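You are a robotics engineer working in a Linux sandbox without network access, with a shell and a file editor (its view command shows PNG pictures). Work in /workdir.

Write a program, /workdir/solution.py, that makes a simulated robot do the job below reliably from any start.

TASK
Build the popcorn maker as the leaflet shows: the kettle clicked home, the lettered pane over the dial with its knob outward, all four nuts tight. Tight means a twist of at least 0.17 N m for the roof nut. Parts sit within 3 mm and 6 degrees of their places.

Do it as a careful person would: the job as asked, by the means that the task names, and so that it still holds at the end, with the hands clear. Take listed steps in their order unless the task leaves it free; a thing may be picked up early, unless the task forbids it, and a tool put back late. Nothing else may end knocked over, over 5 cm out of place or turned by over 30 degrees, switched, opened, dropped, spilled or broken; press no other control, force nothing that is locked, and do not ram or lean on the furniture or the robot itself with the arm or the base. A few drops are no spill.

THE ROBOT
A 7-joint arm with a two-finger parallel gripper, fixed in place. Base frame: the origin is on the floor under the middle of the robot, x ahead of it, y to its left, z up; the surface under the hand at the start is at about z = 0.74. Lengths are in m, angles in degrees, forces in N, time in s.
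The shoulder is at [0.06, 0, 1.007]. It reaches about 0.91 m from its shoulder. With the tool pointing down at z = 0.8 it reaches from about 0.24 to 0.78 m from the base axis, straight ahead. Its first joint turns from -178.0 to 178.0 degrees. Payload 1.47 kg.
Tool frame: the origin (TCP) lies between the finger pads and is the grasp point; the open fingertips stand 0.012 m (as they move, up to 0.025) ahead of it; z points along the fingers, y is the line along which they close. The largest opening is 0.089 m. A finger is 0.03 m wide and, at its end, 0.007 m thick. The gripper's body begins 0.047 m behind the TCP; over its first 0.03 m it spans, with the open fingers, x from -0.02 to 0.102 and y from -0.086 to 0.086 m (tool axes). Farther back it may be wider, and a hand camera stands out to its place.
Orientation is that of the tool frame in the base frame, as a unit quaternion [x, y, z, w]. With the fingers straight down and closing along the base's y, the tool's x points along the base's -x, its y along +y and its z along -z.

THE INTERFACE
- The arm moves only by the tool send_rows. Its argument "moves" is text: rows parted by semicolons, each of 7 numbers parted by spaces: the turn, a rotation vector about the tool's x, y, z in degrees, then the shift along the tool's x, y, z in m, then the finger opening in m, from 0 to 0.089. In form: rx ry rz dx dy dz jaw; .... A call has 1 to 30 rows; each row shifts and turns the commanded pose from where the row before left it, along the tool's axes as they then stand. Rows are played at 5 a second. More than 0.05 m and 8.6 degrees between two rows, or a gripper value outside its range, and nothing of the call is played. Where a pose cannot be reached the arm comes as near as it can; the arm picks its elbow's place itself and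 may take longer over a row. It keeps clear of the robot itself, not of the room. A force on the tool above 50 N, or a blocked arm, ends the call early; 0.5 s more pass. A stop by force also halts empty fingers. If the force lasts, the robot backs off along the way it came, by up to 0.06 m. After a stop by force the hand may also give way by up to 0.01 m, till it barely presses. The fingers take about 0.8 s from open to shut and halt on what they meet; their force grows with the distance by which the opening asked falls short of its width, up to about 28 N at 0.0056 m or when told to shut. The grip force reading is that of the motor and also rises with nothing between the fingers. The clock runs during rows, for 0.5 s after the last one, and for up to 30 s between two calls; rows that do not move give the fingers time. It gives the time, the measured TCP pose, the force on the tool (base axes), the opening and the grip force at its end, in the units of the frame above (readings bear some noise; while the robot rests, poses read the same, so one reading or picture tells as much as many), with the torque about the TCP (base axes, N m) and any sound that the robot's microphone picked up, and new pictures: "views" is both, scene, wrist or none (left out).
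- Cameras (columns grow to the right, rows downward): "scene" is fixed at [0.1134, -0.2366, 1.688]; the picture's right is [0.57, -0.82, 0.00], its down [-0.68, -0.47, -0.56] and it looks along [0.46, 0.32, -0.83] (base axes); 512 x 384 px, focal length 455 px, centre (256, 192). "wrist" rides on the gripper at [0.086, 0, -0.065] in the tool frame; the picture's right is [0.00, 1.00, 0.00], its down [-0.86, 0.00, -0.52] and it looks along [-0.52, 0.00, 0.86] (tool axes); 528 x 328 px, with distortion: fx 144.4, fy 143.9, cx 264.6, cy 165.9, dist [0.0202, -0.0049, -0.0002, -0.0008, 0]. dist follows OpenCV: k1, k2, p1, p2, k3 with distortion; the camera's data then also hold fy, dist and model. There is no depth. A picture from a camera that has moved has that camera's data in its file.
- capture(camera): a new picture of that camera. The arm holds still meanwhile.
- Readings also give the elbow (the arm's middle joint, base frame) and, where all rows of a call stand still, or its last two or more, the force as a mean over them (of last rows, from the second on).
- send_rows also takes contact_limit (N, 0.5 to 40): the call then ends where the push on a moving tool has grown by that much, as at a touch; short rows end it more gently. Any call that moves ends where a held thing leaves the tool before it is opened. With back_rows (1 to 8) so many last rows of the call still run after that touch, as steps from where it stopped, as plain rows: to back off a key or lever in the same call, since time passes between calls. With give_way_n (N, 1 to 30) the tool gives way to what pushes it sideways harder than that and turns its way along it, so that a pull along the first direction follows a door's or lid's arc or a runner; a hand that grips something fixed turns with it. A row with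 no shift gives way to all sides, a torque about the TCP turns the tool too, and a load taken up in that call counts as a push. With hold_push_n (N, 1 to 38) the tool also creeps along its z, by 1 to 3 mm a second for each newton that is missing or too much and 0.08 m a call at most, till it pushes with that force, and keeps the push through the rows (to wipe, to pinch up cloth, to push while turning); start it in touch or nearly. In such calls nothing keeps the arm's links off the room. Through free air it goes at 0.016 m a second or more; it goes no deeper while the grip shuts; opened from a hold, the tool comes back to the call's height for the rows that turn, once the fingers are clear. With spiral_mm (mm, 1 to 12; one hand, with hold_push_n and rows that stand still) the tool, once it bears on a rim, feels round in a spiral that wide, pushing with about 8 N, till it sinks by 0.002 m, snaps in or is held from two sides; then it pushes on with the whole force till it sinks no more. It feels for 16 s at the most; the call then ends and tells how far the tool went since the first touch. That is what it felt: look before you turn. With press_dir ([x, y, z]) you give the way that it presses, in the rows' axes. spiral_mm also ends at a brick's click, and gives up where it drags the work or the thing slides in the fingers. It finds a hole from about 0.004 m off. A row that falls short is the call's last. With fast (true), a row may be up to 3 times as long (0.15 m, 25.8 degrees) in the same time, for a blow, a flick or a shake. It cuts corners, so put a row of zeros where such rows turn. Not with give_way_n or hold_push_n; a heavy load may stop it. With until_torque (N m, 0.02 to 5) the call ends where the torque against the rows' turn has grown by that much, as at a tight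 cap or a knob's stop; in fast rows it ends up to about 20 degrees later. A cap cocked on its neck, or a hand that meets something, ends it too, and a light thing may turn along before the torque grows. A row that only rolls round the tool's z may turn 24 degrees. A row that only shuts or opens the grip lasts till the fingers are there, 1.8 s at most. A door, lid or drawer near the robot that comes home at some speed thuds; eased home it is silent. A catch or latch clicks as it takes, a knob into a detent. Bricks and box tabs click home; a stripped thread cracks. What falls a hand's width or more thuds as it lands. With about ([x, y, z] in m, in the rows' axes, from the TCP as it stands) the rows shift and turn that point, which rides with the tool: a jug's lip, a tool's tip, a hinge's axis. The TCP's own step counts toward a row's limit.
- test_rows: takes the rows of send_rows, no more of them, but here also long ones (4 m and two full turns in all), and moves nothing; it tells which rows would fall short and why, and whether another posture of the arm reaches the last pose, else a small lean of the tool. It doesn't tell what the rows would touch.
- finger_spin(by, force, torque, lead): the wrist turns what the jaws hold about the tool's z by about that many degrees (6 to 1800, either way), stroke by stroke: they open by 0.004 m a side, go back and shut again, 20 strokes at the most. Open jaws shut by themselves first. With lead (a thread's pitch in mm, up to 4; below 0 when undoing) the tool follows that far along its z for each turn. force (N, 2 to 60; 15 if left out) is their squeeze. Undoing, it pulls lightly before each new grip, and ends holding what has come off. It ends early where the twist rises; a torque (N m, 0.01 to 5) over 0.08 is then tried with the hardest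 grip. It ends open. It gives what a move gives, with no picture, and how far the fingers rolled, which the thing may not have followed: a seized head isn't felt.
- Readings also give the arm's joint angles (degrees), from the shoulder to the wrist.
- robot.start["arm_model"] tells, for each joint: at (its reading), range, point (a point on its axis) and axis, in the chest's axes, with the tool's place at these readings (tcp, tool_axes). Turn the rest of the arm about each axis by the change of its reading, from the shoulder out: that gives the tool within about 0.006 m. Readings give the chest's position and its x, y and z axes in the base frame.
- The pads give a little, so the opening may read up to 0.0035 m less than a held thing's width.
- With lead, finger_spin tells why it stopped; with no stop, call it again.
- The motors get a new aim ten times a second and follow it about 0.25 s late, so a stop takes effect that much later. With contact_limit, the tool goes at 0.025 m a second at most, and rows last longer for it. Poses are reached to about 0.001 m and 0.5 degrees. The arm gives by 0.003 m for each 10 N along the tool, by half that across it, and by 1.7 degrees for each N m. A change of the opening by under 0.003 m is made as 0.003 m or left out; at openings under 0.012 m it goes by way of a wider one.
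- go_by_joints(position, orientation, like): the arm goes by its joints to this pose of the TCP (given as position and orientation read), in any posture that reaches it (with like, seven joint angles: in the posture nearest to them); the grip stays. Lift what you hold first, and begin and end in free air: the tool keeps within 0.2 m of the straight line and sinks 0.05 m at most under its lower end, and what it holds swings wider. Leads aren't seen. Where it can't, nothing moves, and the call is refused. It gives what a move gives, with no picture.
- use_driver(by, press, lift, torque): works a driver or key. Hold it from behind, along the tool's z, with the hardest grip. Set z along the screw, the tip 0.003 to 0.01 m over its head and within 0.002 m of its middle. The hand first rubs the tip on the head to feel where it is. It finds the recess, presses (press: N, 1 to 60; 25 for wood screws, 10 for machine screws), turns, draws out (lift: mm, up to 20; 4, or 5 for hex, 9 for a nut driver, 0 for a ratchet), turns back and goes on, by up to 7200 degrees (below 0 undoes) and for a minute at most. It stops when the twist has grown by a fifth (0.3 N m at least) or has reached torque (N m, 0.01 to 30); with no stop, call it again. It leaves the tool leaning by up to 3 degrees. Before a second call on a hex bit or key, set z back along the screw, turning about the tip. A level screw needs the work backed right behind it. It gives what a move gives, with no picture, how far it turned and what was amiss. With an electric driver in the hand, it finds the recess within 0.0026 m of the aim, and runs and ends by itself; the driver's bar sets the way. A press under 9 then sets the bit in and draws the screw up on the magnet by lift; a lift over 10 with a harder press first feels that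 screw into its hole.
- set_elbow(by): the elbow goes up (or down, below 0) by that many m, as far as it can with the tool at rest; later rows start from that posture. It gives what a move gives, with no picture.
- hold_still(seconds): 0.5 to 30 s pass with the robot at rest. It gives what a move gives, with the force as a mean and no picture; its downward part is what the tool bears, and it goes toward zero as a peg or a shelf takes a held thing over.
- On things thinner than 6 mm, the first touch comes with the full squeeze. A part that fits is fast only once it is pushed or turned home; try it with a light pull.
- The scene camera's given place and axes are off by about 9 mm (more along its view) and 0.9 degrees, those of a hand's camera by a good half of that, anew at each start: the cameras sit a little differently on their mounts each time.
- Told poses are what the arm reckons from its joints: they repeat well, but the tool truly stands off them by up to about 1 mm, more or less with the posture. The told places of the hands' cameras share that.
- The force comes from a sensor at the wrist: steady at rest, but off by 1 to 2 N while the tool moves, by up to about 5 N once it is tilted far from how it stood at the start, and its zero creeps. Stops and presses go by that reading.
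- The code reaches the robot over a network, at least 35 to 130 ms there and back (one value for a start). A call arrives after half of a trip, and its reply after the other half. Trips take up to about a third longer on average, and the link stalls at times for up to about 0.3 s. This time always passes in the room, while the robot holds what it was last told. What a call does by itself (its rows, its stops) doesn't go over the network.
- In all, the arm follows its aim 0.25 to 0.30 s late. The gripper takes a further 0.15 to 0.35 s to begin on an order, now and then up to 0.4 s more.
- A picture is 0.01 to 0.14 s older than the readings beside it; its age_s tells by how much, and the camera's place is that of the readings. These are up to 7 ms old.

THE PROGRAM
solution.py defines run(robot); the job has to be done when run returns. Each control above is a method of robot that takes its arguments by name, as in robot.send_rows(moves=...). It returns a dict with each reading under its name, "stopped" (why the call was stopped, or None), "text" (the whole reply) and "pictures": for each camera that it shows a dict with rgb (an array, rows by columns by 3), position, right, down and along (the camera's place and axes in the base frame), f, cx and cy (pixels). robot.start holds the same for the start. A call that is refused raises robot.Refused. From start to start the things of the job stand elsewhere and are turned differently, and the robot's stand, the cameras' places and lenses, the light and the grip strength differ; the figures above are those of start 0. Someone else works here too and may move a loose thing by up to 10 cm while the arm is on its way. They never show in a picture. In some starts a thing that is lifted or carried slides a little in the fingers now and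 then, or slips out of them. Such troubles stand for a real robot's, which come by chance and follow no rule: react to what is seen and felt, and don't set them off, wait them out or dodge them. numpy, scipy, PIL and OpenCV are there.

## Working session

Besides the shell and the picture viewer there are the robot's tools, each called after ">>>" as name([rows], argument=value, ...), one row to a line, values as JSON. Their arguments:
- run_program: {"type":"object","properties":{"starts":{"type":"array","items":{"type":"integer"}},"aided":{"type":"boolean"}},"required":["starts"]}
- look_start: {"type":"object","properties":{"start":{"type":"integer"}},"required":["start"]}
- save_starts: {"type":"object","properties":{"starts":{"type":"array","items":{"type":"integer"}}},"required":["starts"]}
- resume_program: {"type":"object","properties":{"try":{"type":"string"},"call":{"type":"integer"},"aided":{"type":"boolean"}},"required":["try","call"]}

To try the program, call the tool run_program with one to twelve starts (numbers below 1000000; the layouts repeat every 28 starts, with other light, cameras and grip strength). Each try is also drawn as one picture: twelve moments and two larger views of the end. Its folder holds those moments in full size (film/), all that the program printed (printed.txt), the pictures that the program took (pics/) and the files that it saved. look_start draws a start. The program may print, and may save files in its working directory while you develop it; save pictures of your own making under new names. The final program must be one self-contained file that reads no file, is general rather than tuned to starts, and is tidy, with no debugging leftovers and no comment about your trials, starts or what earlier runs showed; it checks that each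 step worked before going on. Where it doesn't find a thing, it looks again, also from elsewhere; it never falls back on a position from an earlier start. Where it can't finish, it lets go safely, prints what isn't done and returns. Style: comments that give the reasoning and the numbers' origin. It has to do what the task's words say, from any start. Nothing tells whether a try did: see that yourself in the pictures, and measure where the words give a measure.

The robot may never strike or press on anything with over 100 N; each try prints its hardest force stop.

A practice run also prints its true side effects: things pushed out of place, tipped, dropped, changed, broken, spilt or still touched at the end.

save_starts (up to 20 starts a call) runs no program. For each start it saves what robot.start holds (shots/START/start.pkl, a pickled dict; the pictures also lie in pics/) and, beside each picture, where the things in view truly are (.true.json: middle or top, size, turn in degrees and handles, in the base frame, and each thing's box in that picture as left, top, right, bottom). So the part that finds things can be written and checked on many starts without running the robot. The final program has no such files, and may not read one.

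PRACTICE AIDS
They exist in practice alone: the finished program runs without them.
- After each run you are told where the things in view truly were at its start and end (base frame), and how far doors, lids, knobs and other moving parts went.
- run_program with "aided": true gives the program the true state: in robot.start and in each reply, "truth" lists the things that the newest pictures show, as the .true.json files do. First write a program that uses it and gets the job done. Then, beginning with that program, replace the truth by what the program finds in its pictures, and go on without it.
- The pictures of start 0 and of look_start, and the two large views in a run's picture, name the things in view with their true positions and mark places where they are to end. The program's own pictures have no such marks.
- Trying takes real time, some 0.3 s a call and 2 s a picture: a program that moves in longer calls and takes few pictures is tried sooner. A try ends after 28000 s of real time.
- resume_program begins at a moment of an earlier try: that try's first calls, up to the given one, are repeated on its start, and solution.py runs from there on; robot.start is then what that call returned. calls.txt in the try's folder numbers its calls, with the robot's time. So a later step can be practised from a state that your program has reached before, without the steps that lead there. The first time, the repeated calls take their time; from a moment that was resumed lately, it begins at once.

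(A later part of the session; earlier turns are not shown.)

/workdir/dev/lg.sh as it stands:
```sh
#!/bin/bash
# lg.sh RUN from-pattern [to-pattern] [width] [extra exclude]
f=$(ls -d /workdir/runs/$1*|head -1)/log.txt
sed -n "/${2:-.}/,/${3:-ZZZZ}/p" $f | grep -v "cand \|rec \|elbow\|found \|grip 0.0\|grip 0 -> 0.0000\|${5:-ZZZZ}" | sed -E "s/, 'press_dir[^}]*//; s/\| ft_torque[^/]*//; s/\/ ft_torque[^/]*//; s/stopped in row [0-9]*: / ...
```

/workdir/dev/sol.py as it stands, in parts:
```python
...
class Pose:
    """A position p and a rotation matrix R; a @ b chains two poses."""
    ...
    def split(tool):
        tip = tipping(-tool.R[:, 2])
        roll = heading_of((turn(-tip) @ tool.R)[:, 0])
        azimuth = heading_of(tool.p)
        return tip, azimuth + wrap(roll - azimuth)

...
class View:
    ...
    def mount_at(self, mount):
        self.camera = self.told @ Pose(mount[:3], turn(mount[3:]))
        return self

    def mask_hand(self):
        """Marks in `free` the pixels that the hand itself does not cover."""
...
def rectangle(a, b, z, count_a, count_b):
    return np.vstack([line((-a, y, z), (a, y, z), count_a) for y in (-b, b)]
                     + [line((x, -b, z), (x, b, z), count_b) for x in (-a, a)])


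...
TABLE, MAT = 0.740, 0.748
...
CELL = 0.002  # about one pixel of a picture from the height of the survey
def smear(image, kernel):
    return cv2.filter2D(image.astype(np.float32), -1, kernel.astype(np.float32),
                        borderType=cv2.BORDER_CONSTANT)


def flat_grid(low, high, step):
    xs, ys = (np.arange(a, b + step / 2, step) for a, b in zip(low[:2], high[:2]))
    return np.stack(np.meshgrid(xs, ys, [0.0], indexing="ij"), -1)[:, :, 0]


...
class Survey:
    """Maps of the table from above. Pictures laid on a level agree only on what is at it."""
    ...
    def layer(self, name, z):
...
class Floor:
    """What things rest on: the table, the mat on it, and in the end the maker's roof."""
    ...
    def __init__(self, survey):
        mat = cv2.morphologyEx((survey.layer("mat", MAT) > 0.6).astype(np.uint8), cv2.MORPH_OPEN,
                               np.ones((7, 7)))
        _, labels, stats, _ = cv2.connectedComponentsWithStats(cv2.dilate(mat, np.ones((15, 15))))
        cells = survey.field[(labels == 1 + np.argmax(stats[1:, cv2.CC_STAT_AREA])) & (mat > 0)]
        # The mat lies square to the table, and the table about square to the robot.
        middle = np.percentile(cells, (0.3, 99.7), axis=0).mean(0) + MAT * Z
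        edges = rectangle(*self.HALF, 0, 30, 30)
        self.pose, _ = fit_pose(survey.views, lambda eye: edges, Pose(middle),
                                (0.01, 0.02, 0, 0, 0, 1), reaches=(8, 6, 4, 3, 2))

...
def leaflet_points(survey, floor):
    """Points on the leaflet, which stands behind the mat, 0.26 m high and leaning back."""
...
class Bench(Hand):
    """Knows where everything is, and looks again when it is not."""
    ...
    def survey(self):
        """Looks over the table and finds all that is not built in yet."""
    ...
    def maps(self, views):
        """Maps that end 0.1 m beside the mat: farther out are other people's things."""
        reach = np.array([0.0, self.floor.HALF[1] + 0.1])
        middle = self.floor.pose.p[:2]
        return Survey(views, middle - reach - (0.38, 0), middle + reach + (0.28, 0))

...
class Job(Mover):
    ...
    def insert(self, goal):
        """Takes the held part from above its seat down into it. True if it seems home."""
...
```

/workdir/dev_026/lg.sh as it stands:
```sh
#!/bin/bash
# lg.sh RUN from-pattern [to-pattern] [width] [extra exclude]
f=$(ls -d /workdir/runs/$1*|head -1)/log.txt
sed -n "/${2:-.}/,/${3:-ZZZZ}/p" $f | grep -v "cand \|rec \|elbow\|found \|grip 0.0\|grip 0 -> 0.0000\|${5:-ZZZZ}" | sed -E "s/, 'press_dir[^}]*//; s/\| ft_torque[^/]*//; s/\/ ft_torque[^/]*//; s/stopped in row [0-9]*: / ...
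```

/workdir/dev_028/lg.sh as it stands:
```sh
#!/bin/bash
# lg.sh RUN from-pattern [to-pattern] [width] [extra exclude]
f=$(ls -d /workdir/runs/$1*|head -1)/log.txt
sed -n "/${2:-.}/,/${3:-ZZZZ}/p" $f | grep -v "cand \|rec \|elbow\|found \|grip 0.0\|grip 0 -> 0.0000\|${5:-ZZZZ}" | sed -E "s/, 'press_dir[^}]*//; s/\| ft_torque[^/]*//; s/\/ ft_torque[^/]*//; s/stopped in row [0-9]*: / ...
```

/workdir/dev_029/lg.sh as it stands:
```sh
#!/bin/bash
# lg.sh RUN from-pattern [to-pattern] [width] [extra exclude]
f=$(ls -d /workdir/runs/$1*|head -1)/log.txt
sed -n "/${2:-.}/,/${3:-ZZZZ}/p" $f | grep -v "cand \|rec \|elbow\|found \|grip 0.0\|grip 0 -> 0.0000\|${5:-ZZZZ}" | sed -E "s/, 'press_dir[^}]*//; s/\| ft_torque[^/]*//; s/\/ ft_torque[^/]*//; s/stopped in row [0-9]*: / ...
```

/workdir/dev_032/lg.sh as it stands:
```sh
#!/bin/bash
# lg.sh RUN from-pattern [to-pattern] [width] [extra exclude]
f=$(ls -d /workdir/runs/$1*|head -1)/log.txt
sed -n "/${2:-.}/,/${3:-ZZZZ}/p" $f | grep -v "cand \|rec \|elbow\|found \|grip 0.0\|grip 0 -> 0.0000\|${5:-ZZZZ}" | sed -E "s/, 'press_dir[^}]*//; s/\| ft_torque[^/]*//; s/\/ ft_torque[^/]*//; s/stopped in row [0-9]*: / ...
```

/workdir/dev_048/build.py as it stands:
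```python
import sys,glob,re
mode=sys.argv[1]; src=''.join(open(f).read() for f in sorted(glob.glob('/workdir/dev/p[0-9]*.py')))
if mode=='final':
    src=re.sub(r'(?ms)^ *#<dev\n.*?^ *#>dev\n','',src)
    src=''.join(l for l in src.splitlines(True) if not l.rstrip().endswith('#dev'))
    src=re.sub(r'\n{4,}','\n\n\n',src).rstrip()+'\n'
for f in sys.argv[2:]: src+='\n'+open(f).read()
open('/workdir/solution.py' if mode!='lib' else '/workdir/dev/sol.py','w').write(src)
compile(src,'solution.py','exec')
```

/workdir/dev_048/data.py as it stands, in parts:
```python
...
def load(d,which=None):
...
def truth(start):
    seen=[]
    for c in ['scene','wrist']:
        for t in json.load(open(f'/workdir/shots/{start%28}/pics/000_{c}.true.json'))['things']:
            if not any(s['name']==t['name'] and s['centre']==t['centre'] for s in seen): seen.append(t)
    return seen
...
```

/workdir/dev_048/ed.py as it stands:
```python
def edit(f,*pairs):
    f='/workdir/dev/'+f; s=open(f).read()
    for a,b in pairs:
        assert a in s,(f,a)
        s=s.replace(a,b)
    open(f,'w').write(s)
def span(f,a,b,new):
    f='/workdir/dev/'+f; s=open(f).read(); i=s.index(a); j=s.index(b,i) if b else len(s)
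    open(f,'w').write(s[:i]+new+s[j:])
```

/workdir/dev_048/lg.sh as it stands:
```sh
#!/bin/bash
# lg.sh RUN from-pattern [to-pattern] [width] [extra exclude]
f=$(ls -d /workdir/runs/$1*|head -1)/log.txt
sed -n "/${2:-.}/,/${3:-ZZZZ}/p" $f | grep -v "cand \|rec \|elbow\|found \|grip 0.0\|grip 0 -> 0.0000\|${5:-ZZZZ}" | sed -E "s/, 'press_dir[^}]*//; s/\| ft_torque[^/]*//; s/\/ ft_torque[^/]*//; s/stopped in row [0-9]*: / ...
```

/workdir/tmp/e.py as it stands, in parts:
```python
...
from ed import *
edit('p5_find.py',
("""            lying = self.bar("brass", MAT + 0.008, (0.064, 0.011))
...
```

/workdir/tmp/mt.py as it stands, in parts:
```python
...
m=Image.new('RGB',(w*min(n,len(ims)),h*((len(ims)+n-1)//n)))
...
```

View /workdir/tmp/m.png

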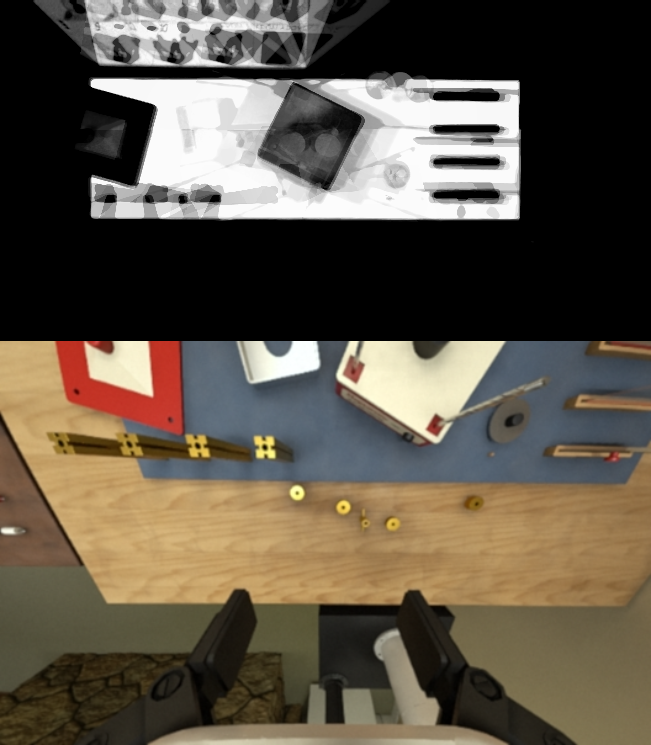

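```bash
cd /workdir && python3 - <<'EOF'
import sys; sys.path.insert(0,'dev')
from ed import *
span('p5_find.py',"        mat = cv2.morphologyEx(","        edges = rectangle(*self.HALF",'''        # The mat lies square to the table, and the table about square to the robot. Its rim has
        # its colour on the inside only; paper may have that colour too, but not that shape.
        margin = self.HALF + 0.012
        out = (np.abs(flat_grid(-margin, margin, CELL)[..., :2]) - self.HALF).max(-1)
        score = smear(survey.layer("mat", MAT), -np.sign(out) * (out > -0.012))
        middle = survey.field[np.unravel_index(score.argmax(), score.shape)] + MAT * Z
''')
EOF
python3 dev/build.py lib; cat > tmp/f1.py <<'EOF'
import sys,glob,pickle; sys.path.insert(0,'/workdir/dev')
from data import *
import sol
L=[]; sol.log=lambda *a:L.append(a)
for d in sorted(glob.glob('/workdir/runs/049_*')+glob.glob('/workdir/runs/032_*')+glob.glob('/workdir/runs/027_*')):
    V=load(d,range(1,15)); s=int(d.split('start')[1])
    f0=Floor(Survey(V[:8])); m=np.array(V[-1].meta['mount'])
    for v in V: v.mount_at(m).mask_hand()
    f=Floor(Survey(V)); b=Bench.__new__(Bench); b.floor=f; L.clear(); S=b.maps(V); leaflet_points(S,f)
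    ty=[t['centre'][1] for t in truth(s) if 'hatch' in t['name']][0]+.32
    print(s,np.round((f0.pose.p-(.623,ty,MAT))[:2]*1e3,1),np.round((f.pose.p-(.623,ty,MAT))[:2]*1e3,1),round(f.pose.yaw,1),L and np.round(np.array(L[0][1:])-(f.pose.p[0],f.pose.p[1],f.pose.p[1]),3))
EOF
python3 tmp/f1.py 2>&1 | tail -40
```

```text
141 [4.7 8.3] [0.8 0. ] 0.2 [0.158 0.03  0.462]
146 [ 2.3 -8.2] [0.5 0.4] -0.0 [0.164 0.02  0.45 ]
147 [-4.4 11. ] [-0.4 -0.1] 0.2 [0.158 0.004 0.45 ]
151 [ 6.2 -2.8] [0.4 1.8] -0.1 [0.158 0.028 0.462]
153 [7.3 3. ] [0.  1.1] 0.1 [0.158 0.032 0.466]
156 [-2.1  0.7] [ 0.2 -0.1] -0.2 [0.16 0.03 0.47]
157 [-1.4  3.2] [0.4 0.7] -0.0 [0.158 0.028 0.468]
159 [-1.8  4.9] [-1.7 10.1] 0.0 [0.156 0.024 0.456]
160 [6.8 2.6] [-0.3 -0.2] 0.0 [0.16  0.022 0.462]
161 [-3.7  5.3] [-0.2  1.3] -0.1 [0.158 0.028 0.46 ]
163 [5. 5.] [-0.5 -0.7] 0.2 [0.158 0.032 0.468]
165 [-2.2  2.5] [-0.2  0.7] 0.0 [0.158 0.032 0.464]
224 [-1.3 -1.7] [0.4 1.4] 0.1 [0.156 0.028 0.466]
225 [ 3.8 -2.6] [-0.2  0.2] -0.1 [0.16 0.03 0.46]
226 [-1.1  8.8] [0.4 0.6] -0.6 [0.16  0.028 0.46 ]
227 [ 1.8 -6.4] [0.2 2.2] 0.1 [0.158 0.028 0.466]
228 [0.8 2.8] [ 1.2 -0.6] 0.2 [0.156 0.048 0.488]
229 [-16.6  -0.3] [-20.7  -0. ] 0.1 [0.176 0.004 0.442]
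230 [-1.6  2.4] [-0.3  0.8] 0.0 [0.166 0.022 0.452]
231 [-1.3  5.7] [0.6 1.9] -0.0 [0.156 0.    0.44 ]
232 [-6.5  7.3] [-0.4  1.7] 0.0 [0.158 0.028 0.466]
233 [1.1 3. ] [-0.2 -0.8] 0.1 [0.156 0.03  0.47 ]
234 [5.4 1.8] [0.4 1.2] 0.3 [0.162 0.032 0.47 ]
235 [ 4.  -1.8] [-0.3 -0.2] -0.0 [0.158 0.03  0.462]
236 [ 1.6 -4. ] [-0.1 -0.1] 0.4 [0.158 0.012 0.448]
237 [-3.1  2.6] [0.4 1.7] 0.2 [0.158 0.032 0.468]
238 [0.2 3.5] [0.4 0.8] -0.5 [0.16  0.028 0.46 ]
239 [ 1.9 -3.4] [0.8 0.6] -0.1 [0.158 0.028 0.466]
240 [ 0.4 -5.8] [-0.2 -0.7] 0.1 [0.158 0.032 0.47 ]
241 [ 9.  -3.4] [0.3 0.4] 0.1 [0.158 0.032 0.468]
242 [-2.1  1.9] [ 0.9 -0.3] -0.2 [ 0.158 -0.008  0.44 ]
243 [2.6 0.8] [1.1 0.2] 0.2 [0.156 0.03  0.466]
244 [-0.9  7.8] [-0.4  0.9] 0.4 [0.158 0.02  0.462]
245 [ 2.9 -3.3] [-0.1 -0.7] -0.1 [0.16  0.03  0.462]
246 [ 0.7 -0.3] [ 0.1 -0.4] -0.2 [ 0.164 -0.01   0.424]
247 [3.9 2.3] [0.4 0.9] 0.1 [0.158 0.03  0.464]
```

```bash
cd /workdir && bash dev/lg.sh 049_start246 "DROP side" "does not reach" 200 "stray\|settle\|TRUTH\|base <" | cut -c1-220 | tail -32; grep "missed <" runs/049_start246/log.txt | head -8 | cut -c1-250
```

```text
[1206s c615] rows 17 cl2 off [ 0.2 -0.5 10.4] <.6461 .1016 1.0415 yaw 0.2 tilt 179.8> F [-0.9 0.3 -0.2] | CONTACT
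[1215s c619] rows 17 cl2 off [ 0.9 0.3 10. ] <.6108 .1024 1.0411 yaw -0.3 tilt 179.7> F [-0.7 0.4 0.5] | CONTACT
[1216s c620] gauge -0.3 -.0200
[1226s c628] entered .0000 .0000
[1226s c628] above 111.8 side [-0. -0.1]
[1233s c629] rows 29 cl5 off [ 0.6 -0.4 3. ] <.6285 .102 .9086 yaw -0.1 tilt 179.7> F [-0.5 0.4 0.4] | CONTACT
[1233s c629] home 0.3 side [ 0.7 -0.5]
[1242s c635] rows 9 cl2 off [0.1 0.2 4.8] <.6287 .0987 .9411 yaw 0.0 tilt 179.7> F [-0.9 0.3 0.9] | CONTACT
[1242s c635] touch -.2000
[1243s c636] sag .2700
[1243s c636] === done 10 side pane
[1255s c643] pane <.5332 -.2796 .748 yaw 89.5 tilt 5.1> [0.0, 0.63] [0.67 0. ]
[1260s c646] go_by_joints {'position': [0.46, 0.2, 1.04], 'orientation': [.9961946980917454, 0.0, .08715574274765815, 0.0], 'like': [26.56505117707799, -10.0, 0.0, 120.0, 0.0, 63.22466038200762, 3.610
[1277s c662] pane <.5977 -.2849 .748 yaw 90.0 tilt 2.6> [0.0, 0.0] [0. 0.]
[1277s c662] pane <.7275 -.2781 .748 yaw 90.8 tilt 5.6> [0.0, 0.0] [0. 0.]
[1277s c662] pane <.6632 -.2871 .748 yaw 89.6 tilt 5.8> [0.0, 0.0] [0. 0.]
[1277s c662] pane <.5318 -.2807 .748 yaw 89.2 tilt 4.1> [0.0, 0.14] [0.12 0. ]
[1277s c662] sag .2700
[1318s c669] pane <.7278 -.2847 .748 yaw -90.3 tilt 1.3> [0.0, 0.11] [0. 0.22]
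[1325s c673] go_by_joints {'position': [0.46, 0.2, 1.04], 'orientation': [.9961946980917454, 0.0, .08715574274765815, 0.0], 'like': [26.56505117707799, -10.0, 0.0, 120.0, 0.0, 63.22466038200762, 3.610
[1336s c679] pane <.6629 -.2797 .748 yaw -89.5 tilt 2.7> [0.0, 0.12] [0. 0.26]
[1342s c683] go_by_joints {'position': [0.46, 0.2, 1.04], 'orientation': [.9961946980917454, 0.0, .08715574274765815, 0.0], 'like': [26.56505117707799, -10.0, 0.0, 120.0, 0.0, 63.22466038200762, 3.610
[1353s c689] pane <.5979 -.2814 .748 yaw -90.3 tilt 2.6> [0.0, 0.03] [0. 0.06]
[1359s c693] go_by_joints {'position': [0.46, 0.2, 1.04], 'orientation': [.9961946980917454, 0.0, .08715574274765815, 0.0], 'like': [26.56505117707799, -10.0, 0.0, 120.0, 0.0, 63.22466038200762, 3.610
[1370s c699] pane <.5339 -.2806 .7481 yaw 89.6 tilt 5.5> [0.0, 0.63] [0.67 0. ]
[1390s c714] rows 7 {} off [ 1. -47. 0.7] <.6405 .393 .9955 yaw -0.1 tilt 155.2> F [ 0.1 0.3 -0.3] / out of reach, approached as far as the arm can: row 5 (row 5: joint 1 at its end (1 is at the shoul
[1390s c714] missed <.6395 0.44 .9947 yaw 0.0 tilt 155.0> [ .001 -.047 .0007] [.3355 .1785 .0744] [175.3, -65.4, -89.1, 72.7, -89.7, 88.6, 68.6]
[1391s c715] rows 3 {} off [ 0.2 -46.8 0.7] <.6397 .3932 .9955 yaw 0.1 tilt 155.0> F [-0.5 0. -0.3] / out of reach, approached as far as the arm can: row 1 (row 1: joint 1 at its end (1 is at the shou
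[1391s c715] missed <.6395 0.44 .9947 yaw 0.0 tilt 155.0> [ .0002 -.0468 .0007] [.199 .0419 .1615] [175.3, -65.2, -89.3, 72.9, -89.7, 88.5, 68.6]
[1392s c716] rows 3 {} off [ 0.2 -46.8 0.8] <.6397 .3932 .9956 yaw 0.1 tilt 155.0> F [-0.6 0.1 -0.2] / out of reach, approached as far as the arm can: row 1 (row 1: joint 1 at its end (1 is at the sho
[1392s c716] missed <.6395 0.44 .9947 yaw 0.0 tilt 155.0> [ .0002 -.0468 .0008] [.199 .0419 .1615] [175.3, -65.2, -89.3, 72.9, -89.7, 88.5, 68.6]
[1392s c716] MISHAP the arm does not reach a pose
[1390s c714 p188]   missed <0.6395 0.4400 0.9947 yaw 0.0 tilt 155.0> [ 0.001  -0.047   0.0007] [0.3355 0.1785 0.0744] [175.3, -65.4, -89.1, 72.7, -89.7, 88.6, 68.6]
[1391s c715 p188]   missed <0.6395 0.4400 0.9947 yaw 0.0 tilt 155.0> [ 0.0002 -0.0468  0.0007] [0.199  0.0419 0.1615] [175.3, -65.2, -89.3, 72.9, -89.7, 88.5, 68.6]
[1392s c716 p188]   missed <0.6395 0.4400 0.9947 yaw 0.0 tilt 155.0> [ 0.0002 -0.0468  0.0008] [0.199  0.0419 0.1615] [175.3, -65.2, -89.3, 72.9, -89.7, 88.5, 68.6]
[1395s c719 p188]   missed <0.6397 0.3932 1.0256 yaw 0.1 tilt 155.0> [ 0.0012 -0.0013 -0.0243] [-0.0128  0.0008 -0.4725] [175.7, -64.8, -89.2, 72.0, -89.4, 89.1, 68.4]
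[1396s c720 p188]   missed <0.6397 0.3932 1.0256 yaw 0.1 tilt 155.0> [ 0.0007 -0.0017 -0.0197] [ 0.3478 -0.3342 -0.5104] [175.3, -64.5, -88.9, 72.3, -89.3, 89.0, 68.6]
[1397s c721 p188]   missed <0.6397 0.3932 1.0256 yaw 0.1 tilt 155.0> [ 0.0008 -0.0029 -0.0168] [ 0.3478 -0.3342 -0.5104] [175.2, -64.2, -88.7, 72.2, -89.1, 89.1, 68.4]
[1400s c724 p188]   missed <0.6405 0.3903 1.0388 yaw -0.6 tilt 154.7> [ 0.0001 -0.0005 -0.0256] [ 0. -0. -0.] [175.4, -63.9, -88.6, 71.7, -88.9, 89.5, 68.0]
[1400s c725 p188]   missed <0.6405 0.3903 1.0388 yaw -0.6 tilt 154.7> [ 0.0004 -0.0022 -0.0211] [ 0. -0. -0.] [175.3, -63.6, -88.4, 71.4, -88.6, 89.7, 67.7]
```

```bash
cd /workdir && grep -h "elbow\|go_by_joints" runs/049_start246/log.txt | sed -E "s/\{'position.*'like'://; s/\| ft_torque[^/]*//" | cut -c1-330 | tail -14; for s in 240 245; do grep -h "elbow\|missed <" runs/049_start$s/log.txt | head -6 | cut -c1-200; done; grep -c elbow runs/049*/log.txt runs/032*/log.txt | tr '\n' ' '
```

```text
[504s c240 p77] go_by_joints  [26.56505117707799, -10.0, 0.0, 120.0, 0.0, 63.22466038200762, 30.6109560038817]} <0.4598 0.1993 1.0399 yaw -0.0 tilt 170.0> gap 0.0888 F [-0.4  0.2  0.2] | None 
[557s c260 p85] go_by_joints  [26.56505117707799, -10.0, 0.0, 120.0, 0.0, 63.22466038200762, 30.6109560038817]} <0.4601 0.1995 1.0397 yaw -0.4 tilt 170.0> gap 0.0888 F [-0.2  0.4 -0.2] | None 
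[607s c279 p93] go_by_joints  [26.56505117707799, -10.0, 0.0, 120.0, 0.0, 63.22466038200762, 30.6109560038817]} <0.4595 0.1994 1.0397 yaw -0.2 tilt 169.8> gap 0.0888 F [-0.9  0.2 -0.4] | None 
[944s c468 p135]   elbow [20.4, 29.5, -53.0, 91.4, 24.5, 71.6, 111.9]
[949s c471 p135] go_by_joints  [26.56505117707799, -10.0, 0.0, 120.0, 0.0, 63.22466038200762, 30.6109560038817]} <0.4598 0.2005 1.0404 yaw 0.2 tilt 169.8> gap 0.0888 F [-0.5  0.1 -0.3] | None 
[962s c478 p138]   elbow [10.5, 41.5, -47.0, 71.2, 29.7, 79.5, 111.4]
[966s c481 p138] go_by_joints  [26.56505117707799, -10.0, 0.0, 120.0, 0.0, 63.22466038200762, 30.6109560038817]} <0.4601 0.2004 1.0401 yaw 0.2 tilt 169.8> gap 0.0888 F [-0.5  0.3 -0.3] | None 
[1260s c646 p161] go_by_joints  [26.56505117707799, -10.0, 0.0, 120.0, 0.0, 63.22466038200762, 30.6109560038817]} <0.4594 0.2004 1.0401 yaw -0.3 tilt 169.9> gap 0.0888 F [-0.6  0.3 -0.2] | None 
[1321s c670 p172]   elbow [2.0, 55.9, -48.4, 45.2, 38.2, 90.2, 113.1]
[1325s c673 p172] go_by_joints  [26.56505117707799, -10.0, 0.0, 120.0, 0.0, 63.22466038200762, 30.6109560038817]} <0.4590 0.1998 1.0405 yaw 0.2 tilt 170.0> gap 0.0888 F [-0.7  0.3 -0.1] | None 
[1338s c680 p175]   elbow [11.0, 41.6, -47.1, 71.2, 29.8, 79.2, 111.7]
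[1342s c683 p175] go_by_joints  [26.56505117707799, -10.0, 0.0, 120.0, 0.0, 63.22466038200762, 30.6109560038817]} <0.4593 0.2008 1.0408 yaw 0.2 tilt 170.1> gap 0.0888 F [ 0.   0.  -0.2] | None 
[1355s c690 p178]   elbow [20.6, 30.6, -54.0, 90.4, 25.8, 72.2, 111.4]
[1359s c693 p178] go_by_joints  [26.56505117707799, -10.0, 0.0, 120.0, 0.0, 63.22466038200762, 30.6109560038817]} <0.4596 0.2000 1.0402 yaw 0.2 tilt 170.0> gap 0.0888 F [-0.6  0.3 -0.2] | None 
[1164s c628 p143]   elbow [55.6, 35.9, -89.1, 109.7, 37.7, 73.5, 101.5]
[1181s c638 p146]   elbow [26.9, 23.6, -50.9, 97.1, 19.3, 68.5, 114.8]
[1228s c669 p159]   missed <0.6395 0.4400 0.9947 yaw 0.0 tilt 155.0> [ 0.0002 -0.0476 -0.0003] [0.     0.0419 0.    ] [175.4, -64.2, -90.7, 72.8, -88.4, 87.8, 68.7]
[1229s c670 p159]   missed <0.6395 0.4400 0.9947 yaw 0.0 tilt 155.0> [ 0.0003 -0.0481 -0.0001] [-0.1119  0.0419 -0.0248] [175.4, -64.1, -90.8, 72.9, -88.3, 87.8, 68.6]
[1230s c671 p159]   missed <0.6395 0.4400 0.9947 yaw 0.0 tilt 155.0> [ 0.0003 -0.048  -0.    ] [-0.1119  0.0419 -0.0248] [175.4, -64.1, -90.7, 72.9, -88.3, 87.8, 68.6]
[1233s c674 p159]   missed <0.6398 0.3920 1.0247 yaw 0.0 tilt 155.0> [ 0.0009 -0.0013 -0.0249] [0. 0. 0.] [175.5, -62.5, -92.1, 72.3, -86.4, 87.0, 68.1]
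[74s c30 p14]   elbow [56.1, -1.7, -52.0, 119.7, -1.4, 61.5, 130.5]
[790s c449 p109]   elbow [4.2, 44.4, -56.2, 72.6, 35.8, 80.8, 108.3]
[819s c466 p115]   elbow [2.7, 27.7, -46.7, 90.9, 21.1, 70.5, 114.2]
[1074s c599 p145]   elbow [-6.9, 57.0, -53.3, 45.7, 42.4, 91.2, 111.7]
[1092s c609 p148]   elbow [2.0, 43.0, -52.1, 71.9, 33.1, 80.1, 109.9]
[1128s c633 p158]   missed <0.6395 0.4400 0.9947 yaw 0.0 tilt 155.0> [ 0.0005 -0.0475 -0.0012] [ 0.1367 -0.07   -0.0871] [175.2, -65.0, -89.8, 73.2, -89.5, 88.2, 68.9]
runs/049_start236/log.txt:4 runs/049_start237/log.txt:3 runs/049_start238/log.txt:8 runs/049_start239/log.txt:5 runs/049_start240/log.txt:2 runs/049_start241/log.txt:11 runs/049_start242/log.txt:0 runs/049_start243/log.txt:5 runs/049_start244/log.txt:8 runs/049_start245/log.txt:5 runs/049_start246/log.txt:6 runs/049_start247/log.txt:2 runs/032_start224/log.txt:2 runs/032_start225/log.txt:1 runs/032_start226/log.txt:2 runs/032_start227/log.txt:1 runs/032_start228/log.txt:19 runs/032_start229/log.txt:0 runs/032_start230/log.txt:1 runs/032_start231/log.txt:1 runs/032_start232/log.txt:1 runs/032_start233/log.txt:1 runs/032_start234/log.txt:1 runs/032_start235/log.txt:1 
```

```bash
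cd /workdir && python3 - <<'EOF'
import pickle,glob,sys
sys.path.insert(0,'dev')
from data import *
f=sorted(glob.glob(f'runs/032_start229/ck_*'))[0]; d=pickle.load(open(f,'rb')); print(Pose(*d['floor']))
V=load('032_start229',range(1,15)); m=np.array(V[-1].meta['mount'])
for v in V: v.mount_at(m).mask_hand()
S=Survey(V); m=S.layer('mat',MAT)
cv2.imwrite('tmp/m.png',np.vstack([(m[::-1,::-1]*255).astype(np.uint8)[...,None].repeat(3,2)]))
EOF
grep -h "go_by_joints" runs/049_start246/calls.txt | tail -3 | cut -c1-400
```

```text
<0.6023 0.0410 0.7480 yaw 0.1 tilt 0.0>
673 1325.2 s go_by_joints
683 1342.0 s go_by_joints
693 1358.9 s go_by_joints
```

View /workdir/tmp/m.png

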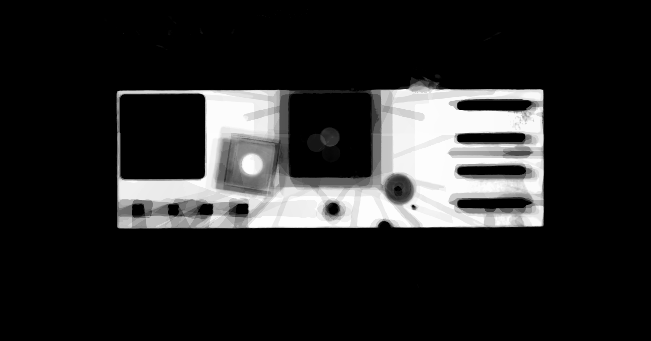

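```bash
cd /workdir && for s in 246 245 240 239 238 241; do echo "== $s"; sed -n '/DROP .* pane/,/GAVE UP .*pane/p' runs/049_start$s/log.txt | grep "DROP\|TRUTH\|spot\|retrieve\|park\|MISHAP\|alight\|=== done" | sed -E "s/\[([0-9]+)s c([0-9]+) p([0-9]+)\]/c\2p\3/; s/array//g; s/np.float64//g; s/0\./\./g; s/ +/ /g; s/([0-9]{4})[0-9]+/\1/g; s/\('[a-z]* pane', \[[^]]*\], [0-6]\),? ?//g" | cut -c1-170 | head -$([ $s = 241 ] && echo 34 || echo 14); done
```

```text
== 246
c455p132 DROP side pane 13 18 <.6388 -.0855 1.0814 yaw -23.0 tilt 169.5> None thud
c456p132 MISHAP staged drop
c460p132 TRUTH [('side pane', [.647, -.051, .805], 17), ]
c499p146 spot side pane (([ .6381, -.0085, .8738]), <.6268 -.0308 .8198 yaw -5.6 tilt 24.8>) .1800
c596p154 === done 9 side pane
c636p158 === done 10 side pane
c716p188 MISHAP the arm does not reach a pose
c721p188 MISHAP the arm does not reach a pose
c726p188 MISHAP the arm does not reach a pose
c731p188 MISHAP the arm does not reach a pose
c736p188 MISHAP the arm does not reach a pose
== 245
c436p106 DROP side pane 11 19 <.6458 -.1581 1.0839 yaw -42.6 tilt 161.3> None thud, thud
c437p106 MISHAP staged drop
c441p106 TRUTH [('side pane', [.762, -.385, .759], 93), ]
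c479p120 spot side pane (([ .7617, -.3184, .7796]), <.7923 -.2821 .7437 yaw 118.2 tilt 52.9>) .2300
c518p124 === done 9 side pane
c558p128 === done 10 side pane
c635p158 MISHAP the arm does not reach a pose
c640p158 MISHAP the arm does not reach a pose
c645p158 MISHAP the arm does not reach a pose
c650p158 MISHAP the arm does not reach a pose
c655p158 MISHAP the arm does not reach a pose
== 240
c573p122 DROP lettered pane 10 14 <.5530 .0058 1.0807 yaw -89.9 tilt 178.7> None None
c574p122 MISHAP staged drop
c578p122 TRUTH [('hatch pane', [.487, .204, .755], 90)]
c589p127 spot lettered pane (([.4862, .2021, .7482]), <.5375 .2321 .7480 yaw 12.4 tilt 89.8>) .3000
c601p132 spot lettered pane (([.4864, .2022, .7485]), <.5377 .2322 .7493 yaw 12.4 tilt 9.7>) .3400
c671p159 MISHAP the arm does not reach a pose
c676p159 MISHAP the arm does not reach a pose
c681p159 MISHAP the arm does not reach a pose
c686p159 MISHAP the arm does not reach a pose
== 239
c522p136 DROP side pane 6 19 <.6700 -.2251 1.0806 yaw -77.0 tilt 168.3> None thud
c523p136 MISHAP staged drop
c527p136 TRUTH [('side pane', [.662, -.224, .823], 7), ]
c565p150 spot side pane (([ .6619, -.2244, .822 ]), <.6690 -.2224 .7629 yaw -74.6 tilt 7.1>) .5600
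c577p155 spot side pane (([ .6622, -.2243, .8225]), <.6693 -.2223 .7635 yaw -74.5 tilt 7.1>) .5700
c583p155 MISHAP the fingers missed the side pane
c617p168 spot side pane (([ .6637, -.2241, .8225]), <.6702 -.2224 .7634 yaw -75.5 tilt 6.5>) .5500
c623p168 MISHAP the fingers missed the side pane
c657p181 spot side pane (([ .6633, -.2241, .8229]), <.6694 -.2226 .7637 yaw -76.7 tilt 6.1>) .5300
c662p181 MISHAP the fingers missed the side pane
c697p194 spot side pane (([ .664 , -.2244, .8227]), <.6693 -.2233 .7635 yaw -78.0 tilt 5.2>) .5300
c703p194 MISHAP the fingers missed the side pane
== 238
c627p144 DROP lettered pane 9 14 <.5478 -.1761 1.0812 yaw -9.7 tilt 177.9> None thud
c628p144 MISHAP staged drop
c632p144 TRUTH [('hatch pane', [.476, -.214, .755], 100)]
c643p149 spot lettered pane (([ .4734, -.2126, .762 ]), <.4988 -.1597 .7719 yaw -27.2 tilt 99.6>) .4700
c654p154 spot lettered pane (([ .4743, -.2142, .7606]), <.4996 -.1613 .7703 yaw -27.1 tilt 99.4>) .4700
c654p154 retrieve inf None
c654p154 MISHAP the lettered pane cannot be taken so that it fits
c687p167 spot lettered pane (([ .4753, -.2145, .7609]), <.5003 -.1614 .7704 yaw -26.7 tilt 99.2>) .4200
c687p167 retrieve inf None
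c687p167 MISHAP the lettered pane cannot be taken so that it fits
c728p183 spot lettered pane (([ .4752, -.2146, .7605]), <.5006 -.1615 .7694 yaw -27.0 tilt 98.6>) .4200
c728p183 retrieve inf None
c728p183 MISHAP the lettered pane cannot be taken so that it fits
c762p196 spot lettered pane (([ .4749, -.2142, .7601]), <.5000 -.1612 .7697 yaw 153.2 tilt 99.3>) .4200
== 241
c485p120 DROP side pane 10 17 <.6173 -.0569 1.0824 yaw -47.0 tilt 168.9> None thud
c486p120 MISHAP staged drop
c490p120 TRUTH [('side pane', [.52, -.149, .755], 96), ]
c523p134 spot side pane (([ .5212, -.149 , .7536]), <.5239 -.2079 .7459 yaw -177.4 tilt 82.6>) .6100
c535p139 spot side pane (([ .521 , -.15 , .7536]), <.5234 -.2091 .7467 yaw -177.7 tilt 83.4>) .7400
c535p139 retrieve 12.9800 ('scoop', <.4563 -.1247 .7594 yaw -62.5 tilt 86.8>, ([-.03 , . , .119]), ((.0279),))
c538p139 alight -1.8000
c549p140 park <.7285 -.2905 .7567 yaw 9.1 tilt 8.6> <.7285 -.2999 .8826 yaw 9.1 tilt 146.4>
c613p140 MISHAP the side pane does not go into a rack
c615p140 park <.7285 -.2905 .7567 yaw 9.1 tilt 8.6> <.7285 -.2999 .8826 yaw 9.1 tilt 146.4>
c747p162 spot side pane (([ .6932, -.2799, .8066]), <.6931 -.2204 .8059 yaw -.7 tilt 89.3>) .7700
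c758p167 spot side pane (([ .6921, -.2801, .808 ]), <.6921 -.2206 .8077 yaw 179.7 tilt 89.7>) .7200
c758p167 retrieve 5.5500 ('pick', <.6589 -.2281 .8487 yaw 57.7 tilt 123.0>, ([.0585, . , .119 ]), ())
c761p167 MISHAP the fingers met something on their way to the side pane
c794p180 spot side pane (([ .6924, -.28 , .8079]), <.6925 -.2205 .8077 yaw 179.8 tilt 89.9>) .6600
c794p180 retrieve inf None
c853p190 === done 9 side pane
c864p195 spot side pane (([ .6923, -.2799, .8073]), <.6920 -.2204 .8070 yaw 179.9 tilt 89.7>) .6500
c864p195 retrieve 6.0300 ('scoop', <.6908 -.2163 .8084 yaw 36.3 tilt 108.7>, ([. , . , .119]), ((.0184),))
c866p195 alight .8000
c877p196 park <.5982 -.2691 .7567 yaw -89.8 tilt 8.6> <.5983 -.2856 .8787 yaw -89.8 tilt 163.6>
c945p196 MISHAP the side pane does not go into a rack
c947p196 park <.5982 -.2691 .7567 yaw -89.8 tilt 8.6> <.5983 -.2856 .8787 yaw -89.8 tilt 163.6>
c1078p218 spot side pane (([ .6338, -.2994, .8092]), <.5976 -.3007 .7619 yaw -9.2 tilt 37.5>) .7600
c1078p218 retrieve 1.7200 ('scoop', <.6352 -.2359 .8087 yaw -36.3 tilt 107.9>, ([. , . , .119]), ((.0279),))
c1080p218 alight -.2000
c1090p219 MISHAP the fingers missed the side pane
c1124p232 spot side pane (([ .598, -.334, .764]), <.5385 -.3356 .7634 yaw 91.5 tilt 89.4>) .6800
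c1135p237 spot side pane (([ .5979, -.3341, .7641]), <.5384 -.3355 .7633 yaw 91.3 tilt 89.3>) .7200
c1135p237 retrieve inf None
c1194p247 === done 10 side pane
c1205p252 spot side pane (([ .5976, -.3341, .7647]), <.5381 -.3354 .7641 yaw -88.8 tilt 89.4>) .7000
c1205p252 retrieve 6.6500 ('scoop', <.5343 -.3655 .7640 yaw -88.8 tilt 89.4>, ([-.03 , . , .119]), ((.0279),))
c1207p252 alight -1.5000
```

```bash
cd /workdir && bash dev/lg.sh 049_start241 "c535 " "c615 " 200 "stray\|TRUTH\|base <" | sed -E 's/yaw ([-0-9.]+) tilt/\1/' | cut -c1-130 | head -34; echo; bash dev/lg.sh 049_start241 "c866 " "c947 " 200 "stray\|TRUTH\|base <\|settle" | sed -E 's/yaw ([-0-9.]+) tilt/\1/' | cut -c1-130 | head -14;  echo; bash dev/lg.sh 049_start239 "c577 " "c583 " 200 "stray\|TRUTH\|base <" | cut -c1-200; grep "grip 0 " runs/049_start239/log.txt | grep "c583\|c623\|c662\|c703"
```

```text
[1060s c535] spot side pane (array([ .521 , -0.15 , .7536]), <.5234 -.2091 .7467 -177.7 83.4>) .7400
[1060s c535] plan side pane <.5234 -.2091 .7498 -177.7 83.4> inf None
[1060s c535] retrieve 12.98 ('scoop', <.4563 -.1247 .7594 -62.5 86.8>, array([-0.03 , 0. , .119]), (np.float64(.027999999999999997
[1082s c537] rows 13 cl2 off [ 0.4 -0.4 -0.8] <.444 -.1315 .7741 -68.5 125.6> F [-3.5 0.6 0.7] | CONTACT
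[1083s c538] alight -1.8000
[1097s c548] grip 0 -> .0027 25.1 [-3.3 0.7 0.1]
[1100s c549] park <.7285 -.2905 .7567 90.1 8.6> <.7285 -.2999 .8826 yaw 90.1 tilt 146.4>
[1113s c552] rows 27 cl2 off [ 0.6 0.3 21.7] <.7243 -.2996 .9003 90.2 146.6> F [ 1.1 -0.2 1.6] | CONTACT
[1114s c554] settle 0 [ 0.02 -0.22 -0. ]
[1117s c555] rows 12 cl2 off [0.4 1.4 7. ] <.7289 -.2971 .8992 90.1 146.2> F [ 1.1 -0.1 1.7] | CONTACT
[1121s c560] settle 3 [0.03 0.03 0. ]
[1124s c561] rows 12 cl2 off [0.1 1.7 5.8] <.7286 -.2951 .8979 90.2 146.1> F [1. 0.2 1.6] | CONTACT
[1128s c566] settle 3 [-0.29 -0.83 -0. ]
[1131s c567] rows 12 cl2 off [-0.1 1.6 6.9] <.7286 -.2985 .8992 90.0 146.4> F [ 1. -0.2 1.9] | CONTACT
[1132s c569] settle 0 [ 0.01 -0.01 -0. ]
[1134s c570] rows 12 cl2 off [0.2 1.3 8.2] <.7278 -.2972 .9003 90.0 146.5> F [ 0.9 -0.3 2. ] | CONTACT
[1139s c575] settle 3 [ 0.15 -0.92 0. ]
[1141s c576] rows 12 cl2 off [0. 1.1 8.1] <.7298 -.2977 .9004 90.0 146.4> F [ 0.8 -0.3 1.4] | CONTACT
[1143s c579] settle 1 [-0.02 -0.33 0. ]
[1146s c580] rows 12 cl2 off [0.2 1.6 5.9] <.7277 -.2962 .8986 90.0 146.4> F [0.9 0.1 1.6] | CONTACT
[1150s c585] settle 3 [-0.42 -0.3 -0. ]
[1152s c586] rows 12 cl2 off [-0.1 1.3 7.9] <.7294 -.2982 .9003 90.0 146.5> F [ 0.9 -0.3 1.9] | CONTACT
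[1157s c591] settle 3 [0.78 0.02 0. ]
[1158s c592] rows 12 cl2 off [-0.5 1.2 8.5] <.7295 -.2961 .9006 90.0 146.5> F [ 0.9 -0.4 1.5] | CONTACT
[1163s c597] settle 3 [0.48 0. 0. ]
[1165s c598] rows 12 cl2 off [0.1 1.8 6.8] <.728 -.2976 .8992 90.1 146.1> F [ 0.9 -0.3 1.8] | CONTACT
[1167s c600] settle 0 [0.09 0.14 0. ]
[1169s c601] rows 12 cl2 off [-0.3 0.5 6.3] <.7283 -.2954 .8982 90.0 146.3> F [1.1 0. 1.7] | CONTACT
[1171s c603] settle 0 [ 0.12 -0.11 0. ]
[1173s c604] rows 12 cl2 off [0.2 1.3 6.6] <.7288 -.2996 .8994 90.5 146.3> F [ 0.9 -0.1 1.8] | CONTACT
[1177s c609] settle 3 [-0.42 -0.38 0. ]
[1179s c610] rows 12 cl2 off [0.2 1.3 8.4] <.7267 -.2972 .9006 90.0 146.3> F [ 0.9 -0.2 1.4] | CONTACT
[1181s c612] settle 0 [-0.02 -0.09 0. ]
[1182s c613] rows 12 cl2 off [0.2 1.5 7.7] <.7307 -.2969 .9002 90.0 146.3> F [ 0.8 -0.3 1.6] | CONTACT

[1685s c866] rows 14 cl2 off [ 1.1 -0.2 1.8] <.6981 -.1937 .8195 30.2 121.2> F [ 0.9 -1.6 2. ] / the wrist leant on something, up 
[1685s c866] alight .8000
[1687s c867] rows 5 cl5 off [2.8 4.3 2.1] <.6999 -.2092 .8199 30.7 121.4> F [ 0.7 -1.1 1.8] / the wrist leant on something, up to 
[1688s c868] rows 2 cl5 off [ 2. 3.2 -0.1] <.7045 -.2121 .8211 30.7 121.4> F [ 0.5 -1.1 1.9] / the wrist leant on something, up to
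[1689s c869] rows 2 cl5 off [1.7 2.1 1.5] <.7095 -.2136 .8271 30.4 121.3> F [ 0.6 -0.9 2.1] / the wrist leant on something, up to 
[1690s c870] rows 2 cl5 off [ 0.8 -0.6 0.7] <.7139 -.2172 .8306 30.4 121.2> F [ 1.1 -1.3 1.7] / the wrist leant on something, up t
[1697s c876] grip 0 -> .0039 26.3 [ 1.9 -1.6 4.9]
[1700s c877] park <.5982 -.2691 .7567 -89.8 8.6> <.5983 -.2856 .8787 yaw -89.8 tilt 163.6>
[1709s c879] rows 28 cl2 off [-0.3 -2. 33.8] <.6028 -.2876 .9085 -89.5 163.6> F [ 0.6 -1. 0.7] | CONTACT
[1714s c883] rows 12 cl2 off [ 0.1 -1.7 6.7] <.5986 -.2912 .9077 -90.0 163.6> F [ 0.3 -0.9 1.1] | CONTACT
[1719s c887] rows 12 cl2 off [-0.2 -1.3 6.9] <.598 -.2919 .9076 -89.5 163.5> F [ 0.3 -0.9 0.9] | CONTACT
[1726s c893] rows 12 cl2 off [ 0.5 -1.7 7.4] <.5984 -.2894 .9077 -90.1 163.2> F [ 0.4 -0.9 0.6] | CONTACT
[1730s c897] rows 12 cl2 off [ 0.3 -1. 7.1] <.6003 -.2902 .9081 -89.5 163.7> F [ 0.3 -1.2 0.5] | CONTACT
[1737s c902] rows 12 cl2 off [ 0.5 -0.9 5.8] <.5981 -.2903 .9074 -90.0 163.3> F [ 0. -1.1 0.8] | CONTACT

[1126s c577] spot side pane (array([ .6622, -.2243, .8225]), <.6693 -.2223 .7635 yaw -74.5 tilt 7.1>) .5700
[1126s c577] plan side pane <.6693 -.2223 .7635 yaw -74.5 tilt 7.1> 8.78 (<.6568 -.2281 .8729 yaw 107.0 tilt 166.0>, <.6251 -.0269 .9083 yaw 0.0 tilt 168.0>)
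[1150s c582] settle 1 [-0.26 0.01 0. ]
[1156s c583] grip 0 -> .0099 27.9 [-2.3 1.2 0.2]
[1156s c583 p155]   grip 0 -> 0.0099 27.9000 [-2.3  1.2  0.2]
[1262s c623 p168]   grip 0 -> 0.0103 27.6000 [-2.2  1.6  0.2]
[1367s c662 p181]   grip 0 -> 0.0099 27.9000 [-2.8  1.5  0.6]
[1464s c703 p194]   grip 0 -> 0.0091 27.9000 [-2.4  0.9 -0.3]
```

```bash
cd /workdir && cat tmp/mt.py; cat > tmp/pv.py <<'EOF'
import sys,glob,cv2,numpy as np
ims=[]
for a in sys.argv[1:]:
    s,n=a.split(':'); d=glob.glob(f'/workdir/runs/{s}*')[0] if '_' in s else glob.glob(f'/workdir/runs/049_start{s}')[0]
    fs=sorted(glob.glob(d+'/pics/*wrist.png'),key=lambda f:int(f.split('/')[-1].split('_')[0]))
    if fs[0].endswith('000_wrist.png'): fs=fs[1:]
    im=cv2.imread(fs[int(n)-1])[:285]; cv2.putText(im,a,(3,14),0,.5,(0,255,0),1); ims.append(im)
n=min(3,len(ims))
while len(ims)%n: ims.append(ims[0]*0)
cv2.imwrite('/workdir/tmp/m.png',np.vstack([np.hstack(ims[i:i+n]) for i in range(0,len(ims),n)]))
EOF
python3 tmp/pv.py 241:140 241:196 241:219 239:152 239:154 246:143 246:145 245:118 240:130
```

```text
import glob,sys
from PIL import Image
f=sorted(glob.glob(f'/workdir/runs/{sys.argv[1]}*/pics/*.png'),key=lambda s:int(s.split('/')[-1].split('_')[0]))
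idx=[int(a) for a in sys.argv[3:]]; crop=sys.argv[2]=='c'
ims=[Image.open(f[i]).convert('RGB') for i in idx]
if crop: ims=[im.crop((176,140,352,280)).resize((440,350),Image.LANCZOS) for im in ims]
w,h=ims[0].size; n=3 if crop else 2
m=Image.new('RGB',(w*min(n,len(ims)),h*((len(ims)+n-1)//n)))
for i,im in enumerate(ims): m.paste(im,(w*(i%n),h*(i//n)))
m.save('/workdir/tmp/m.png')
```

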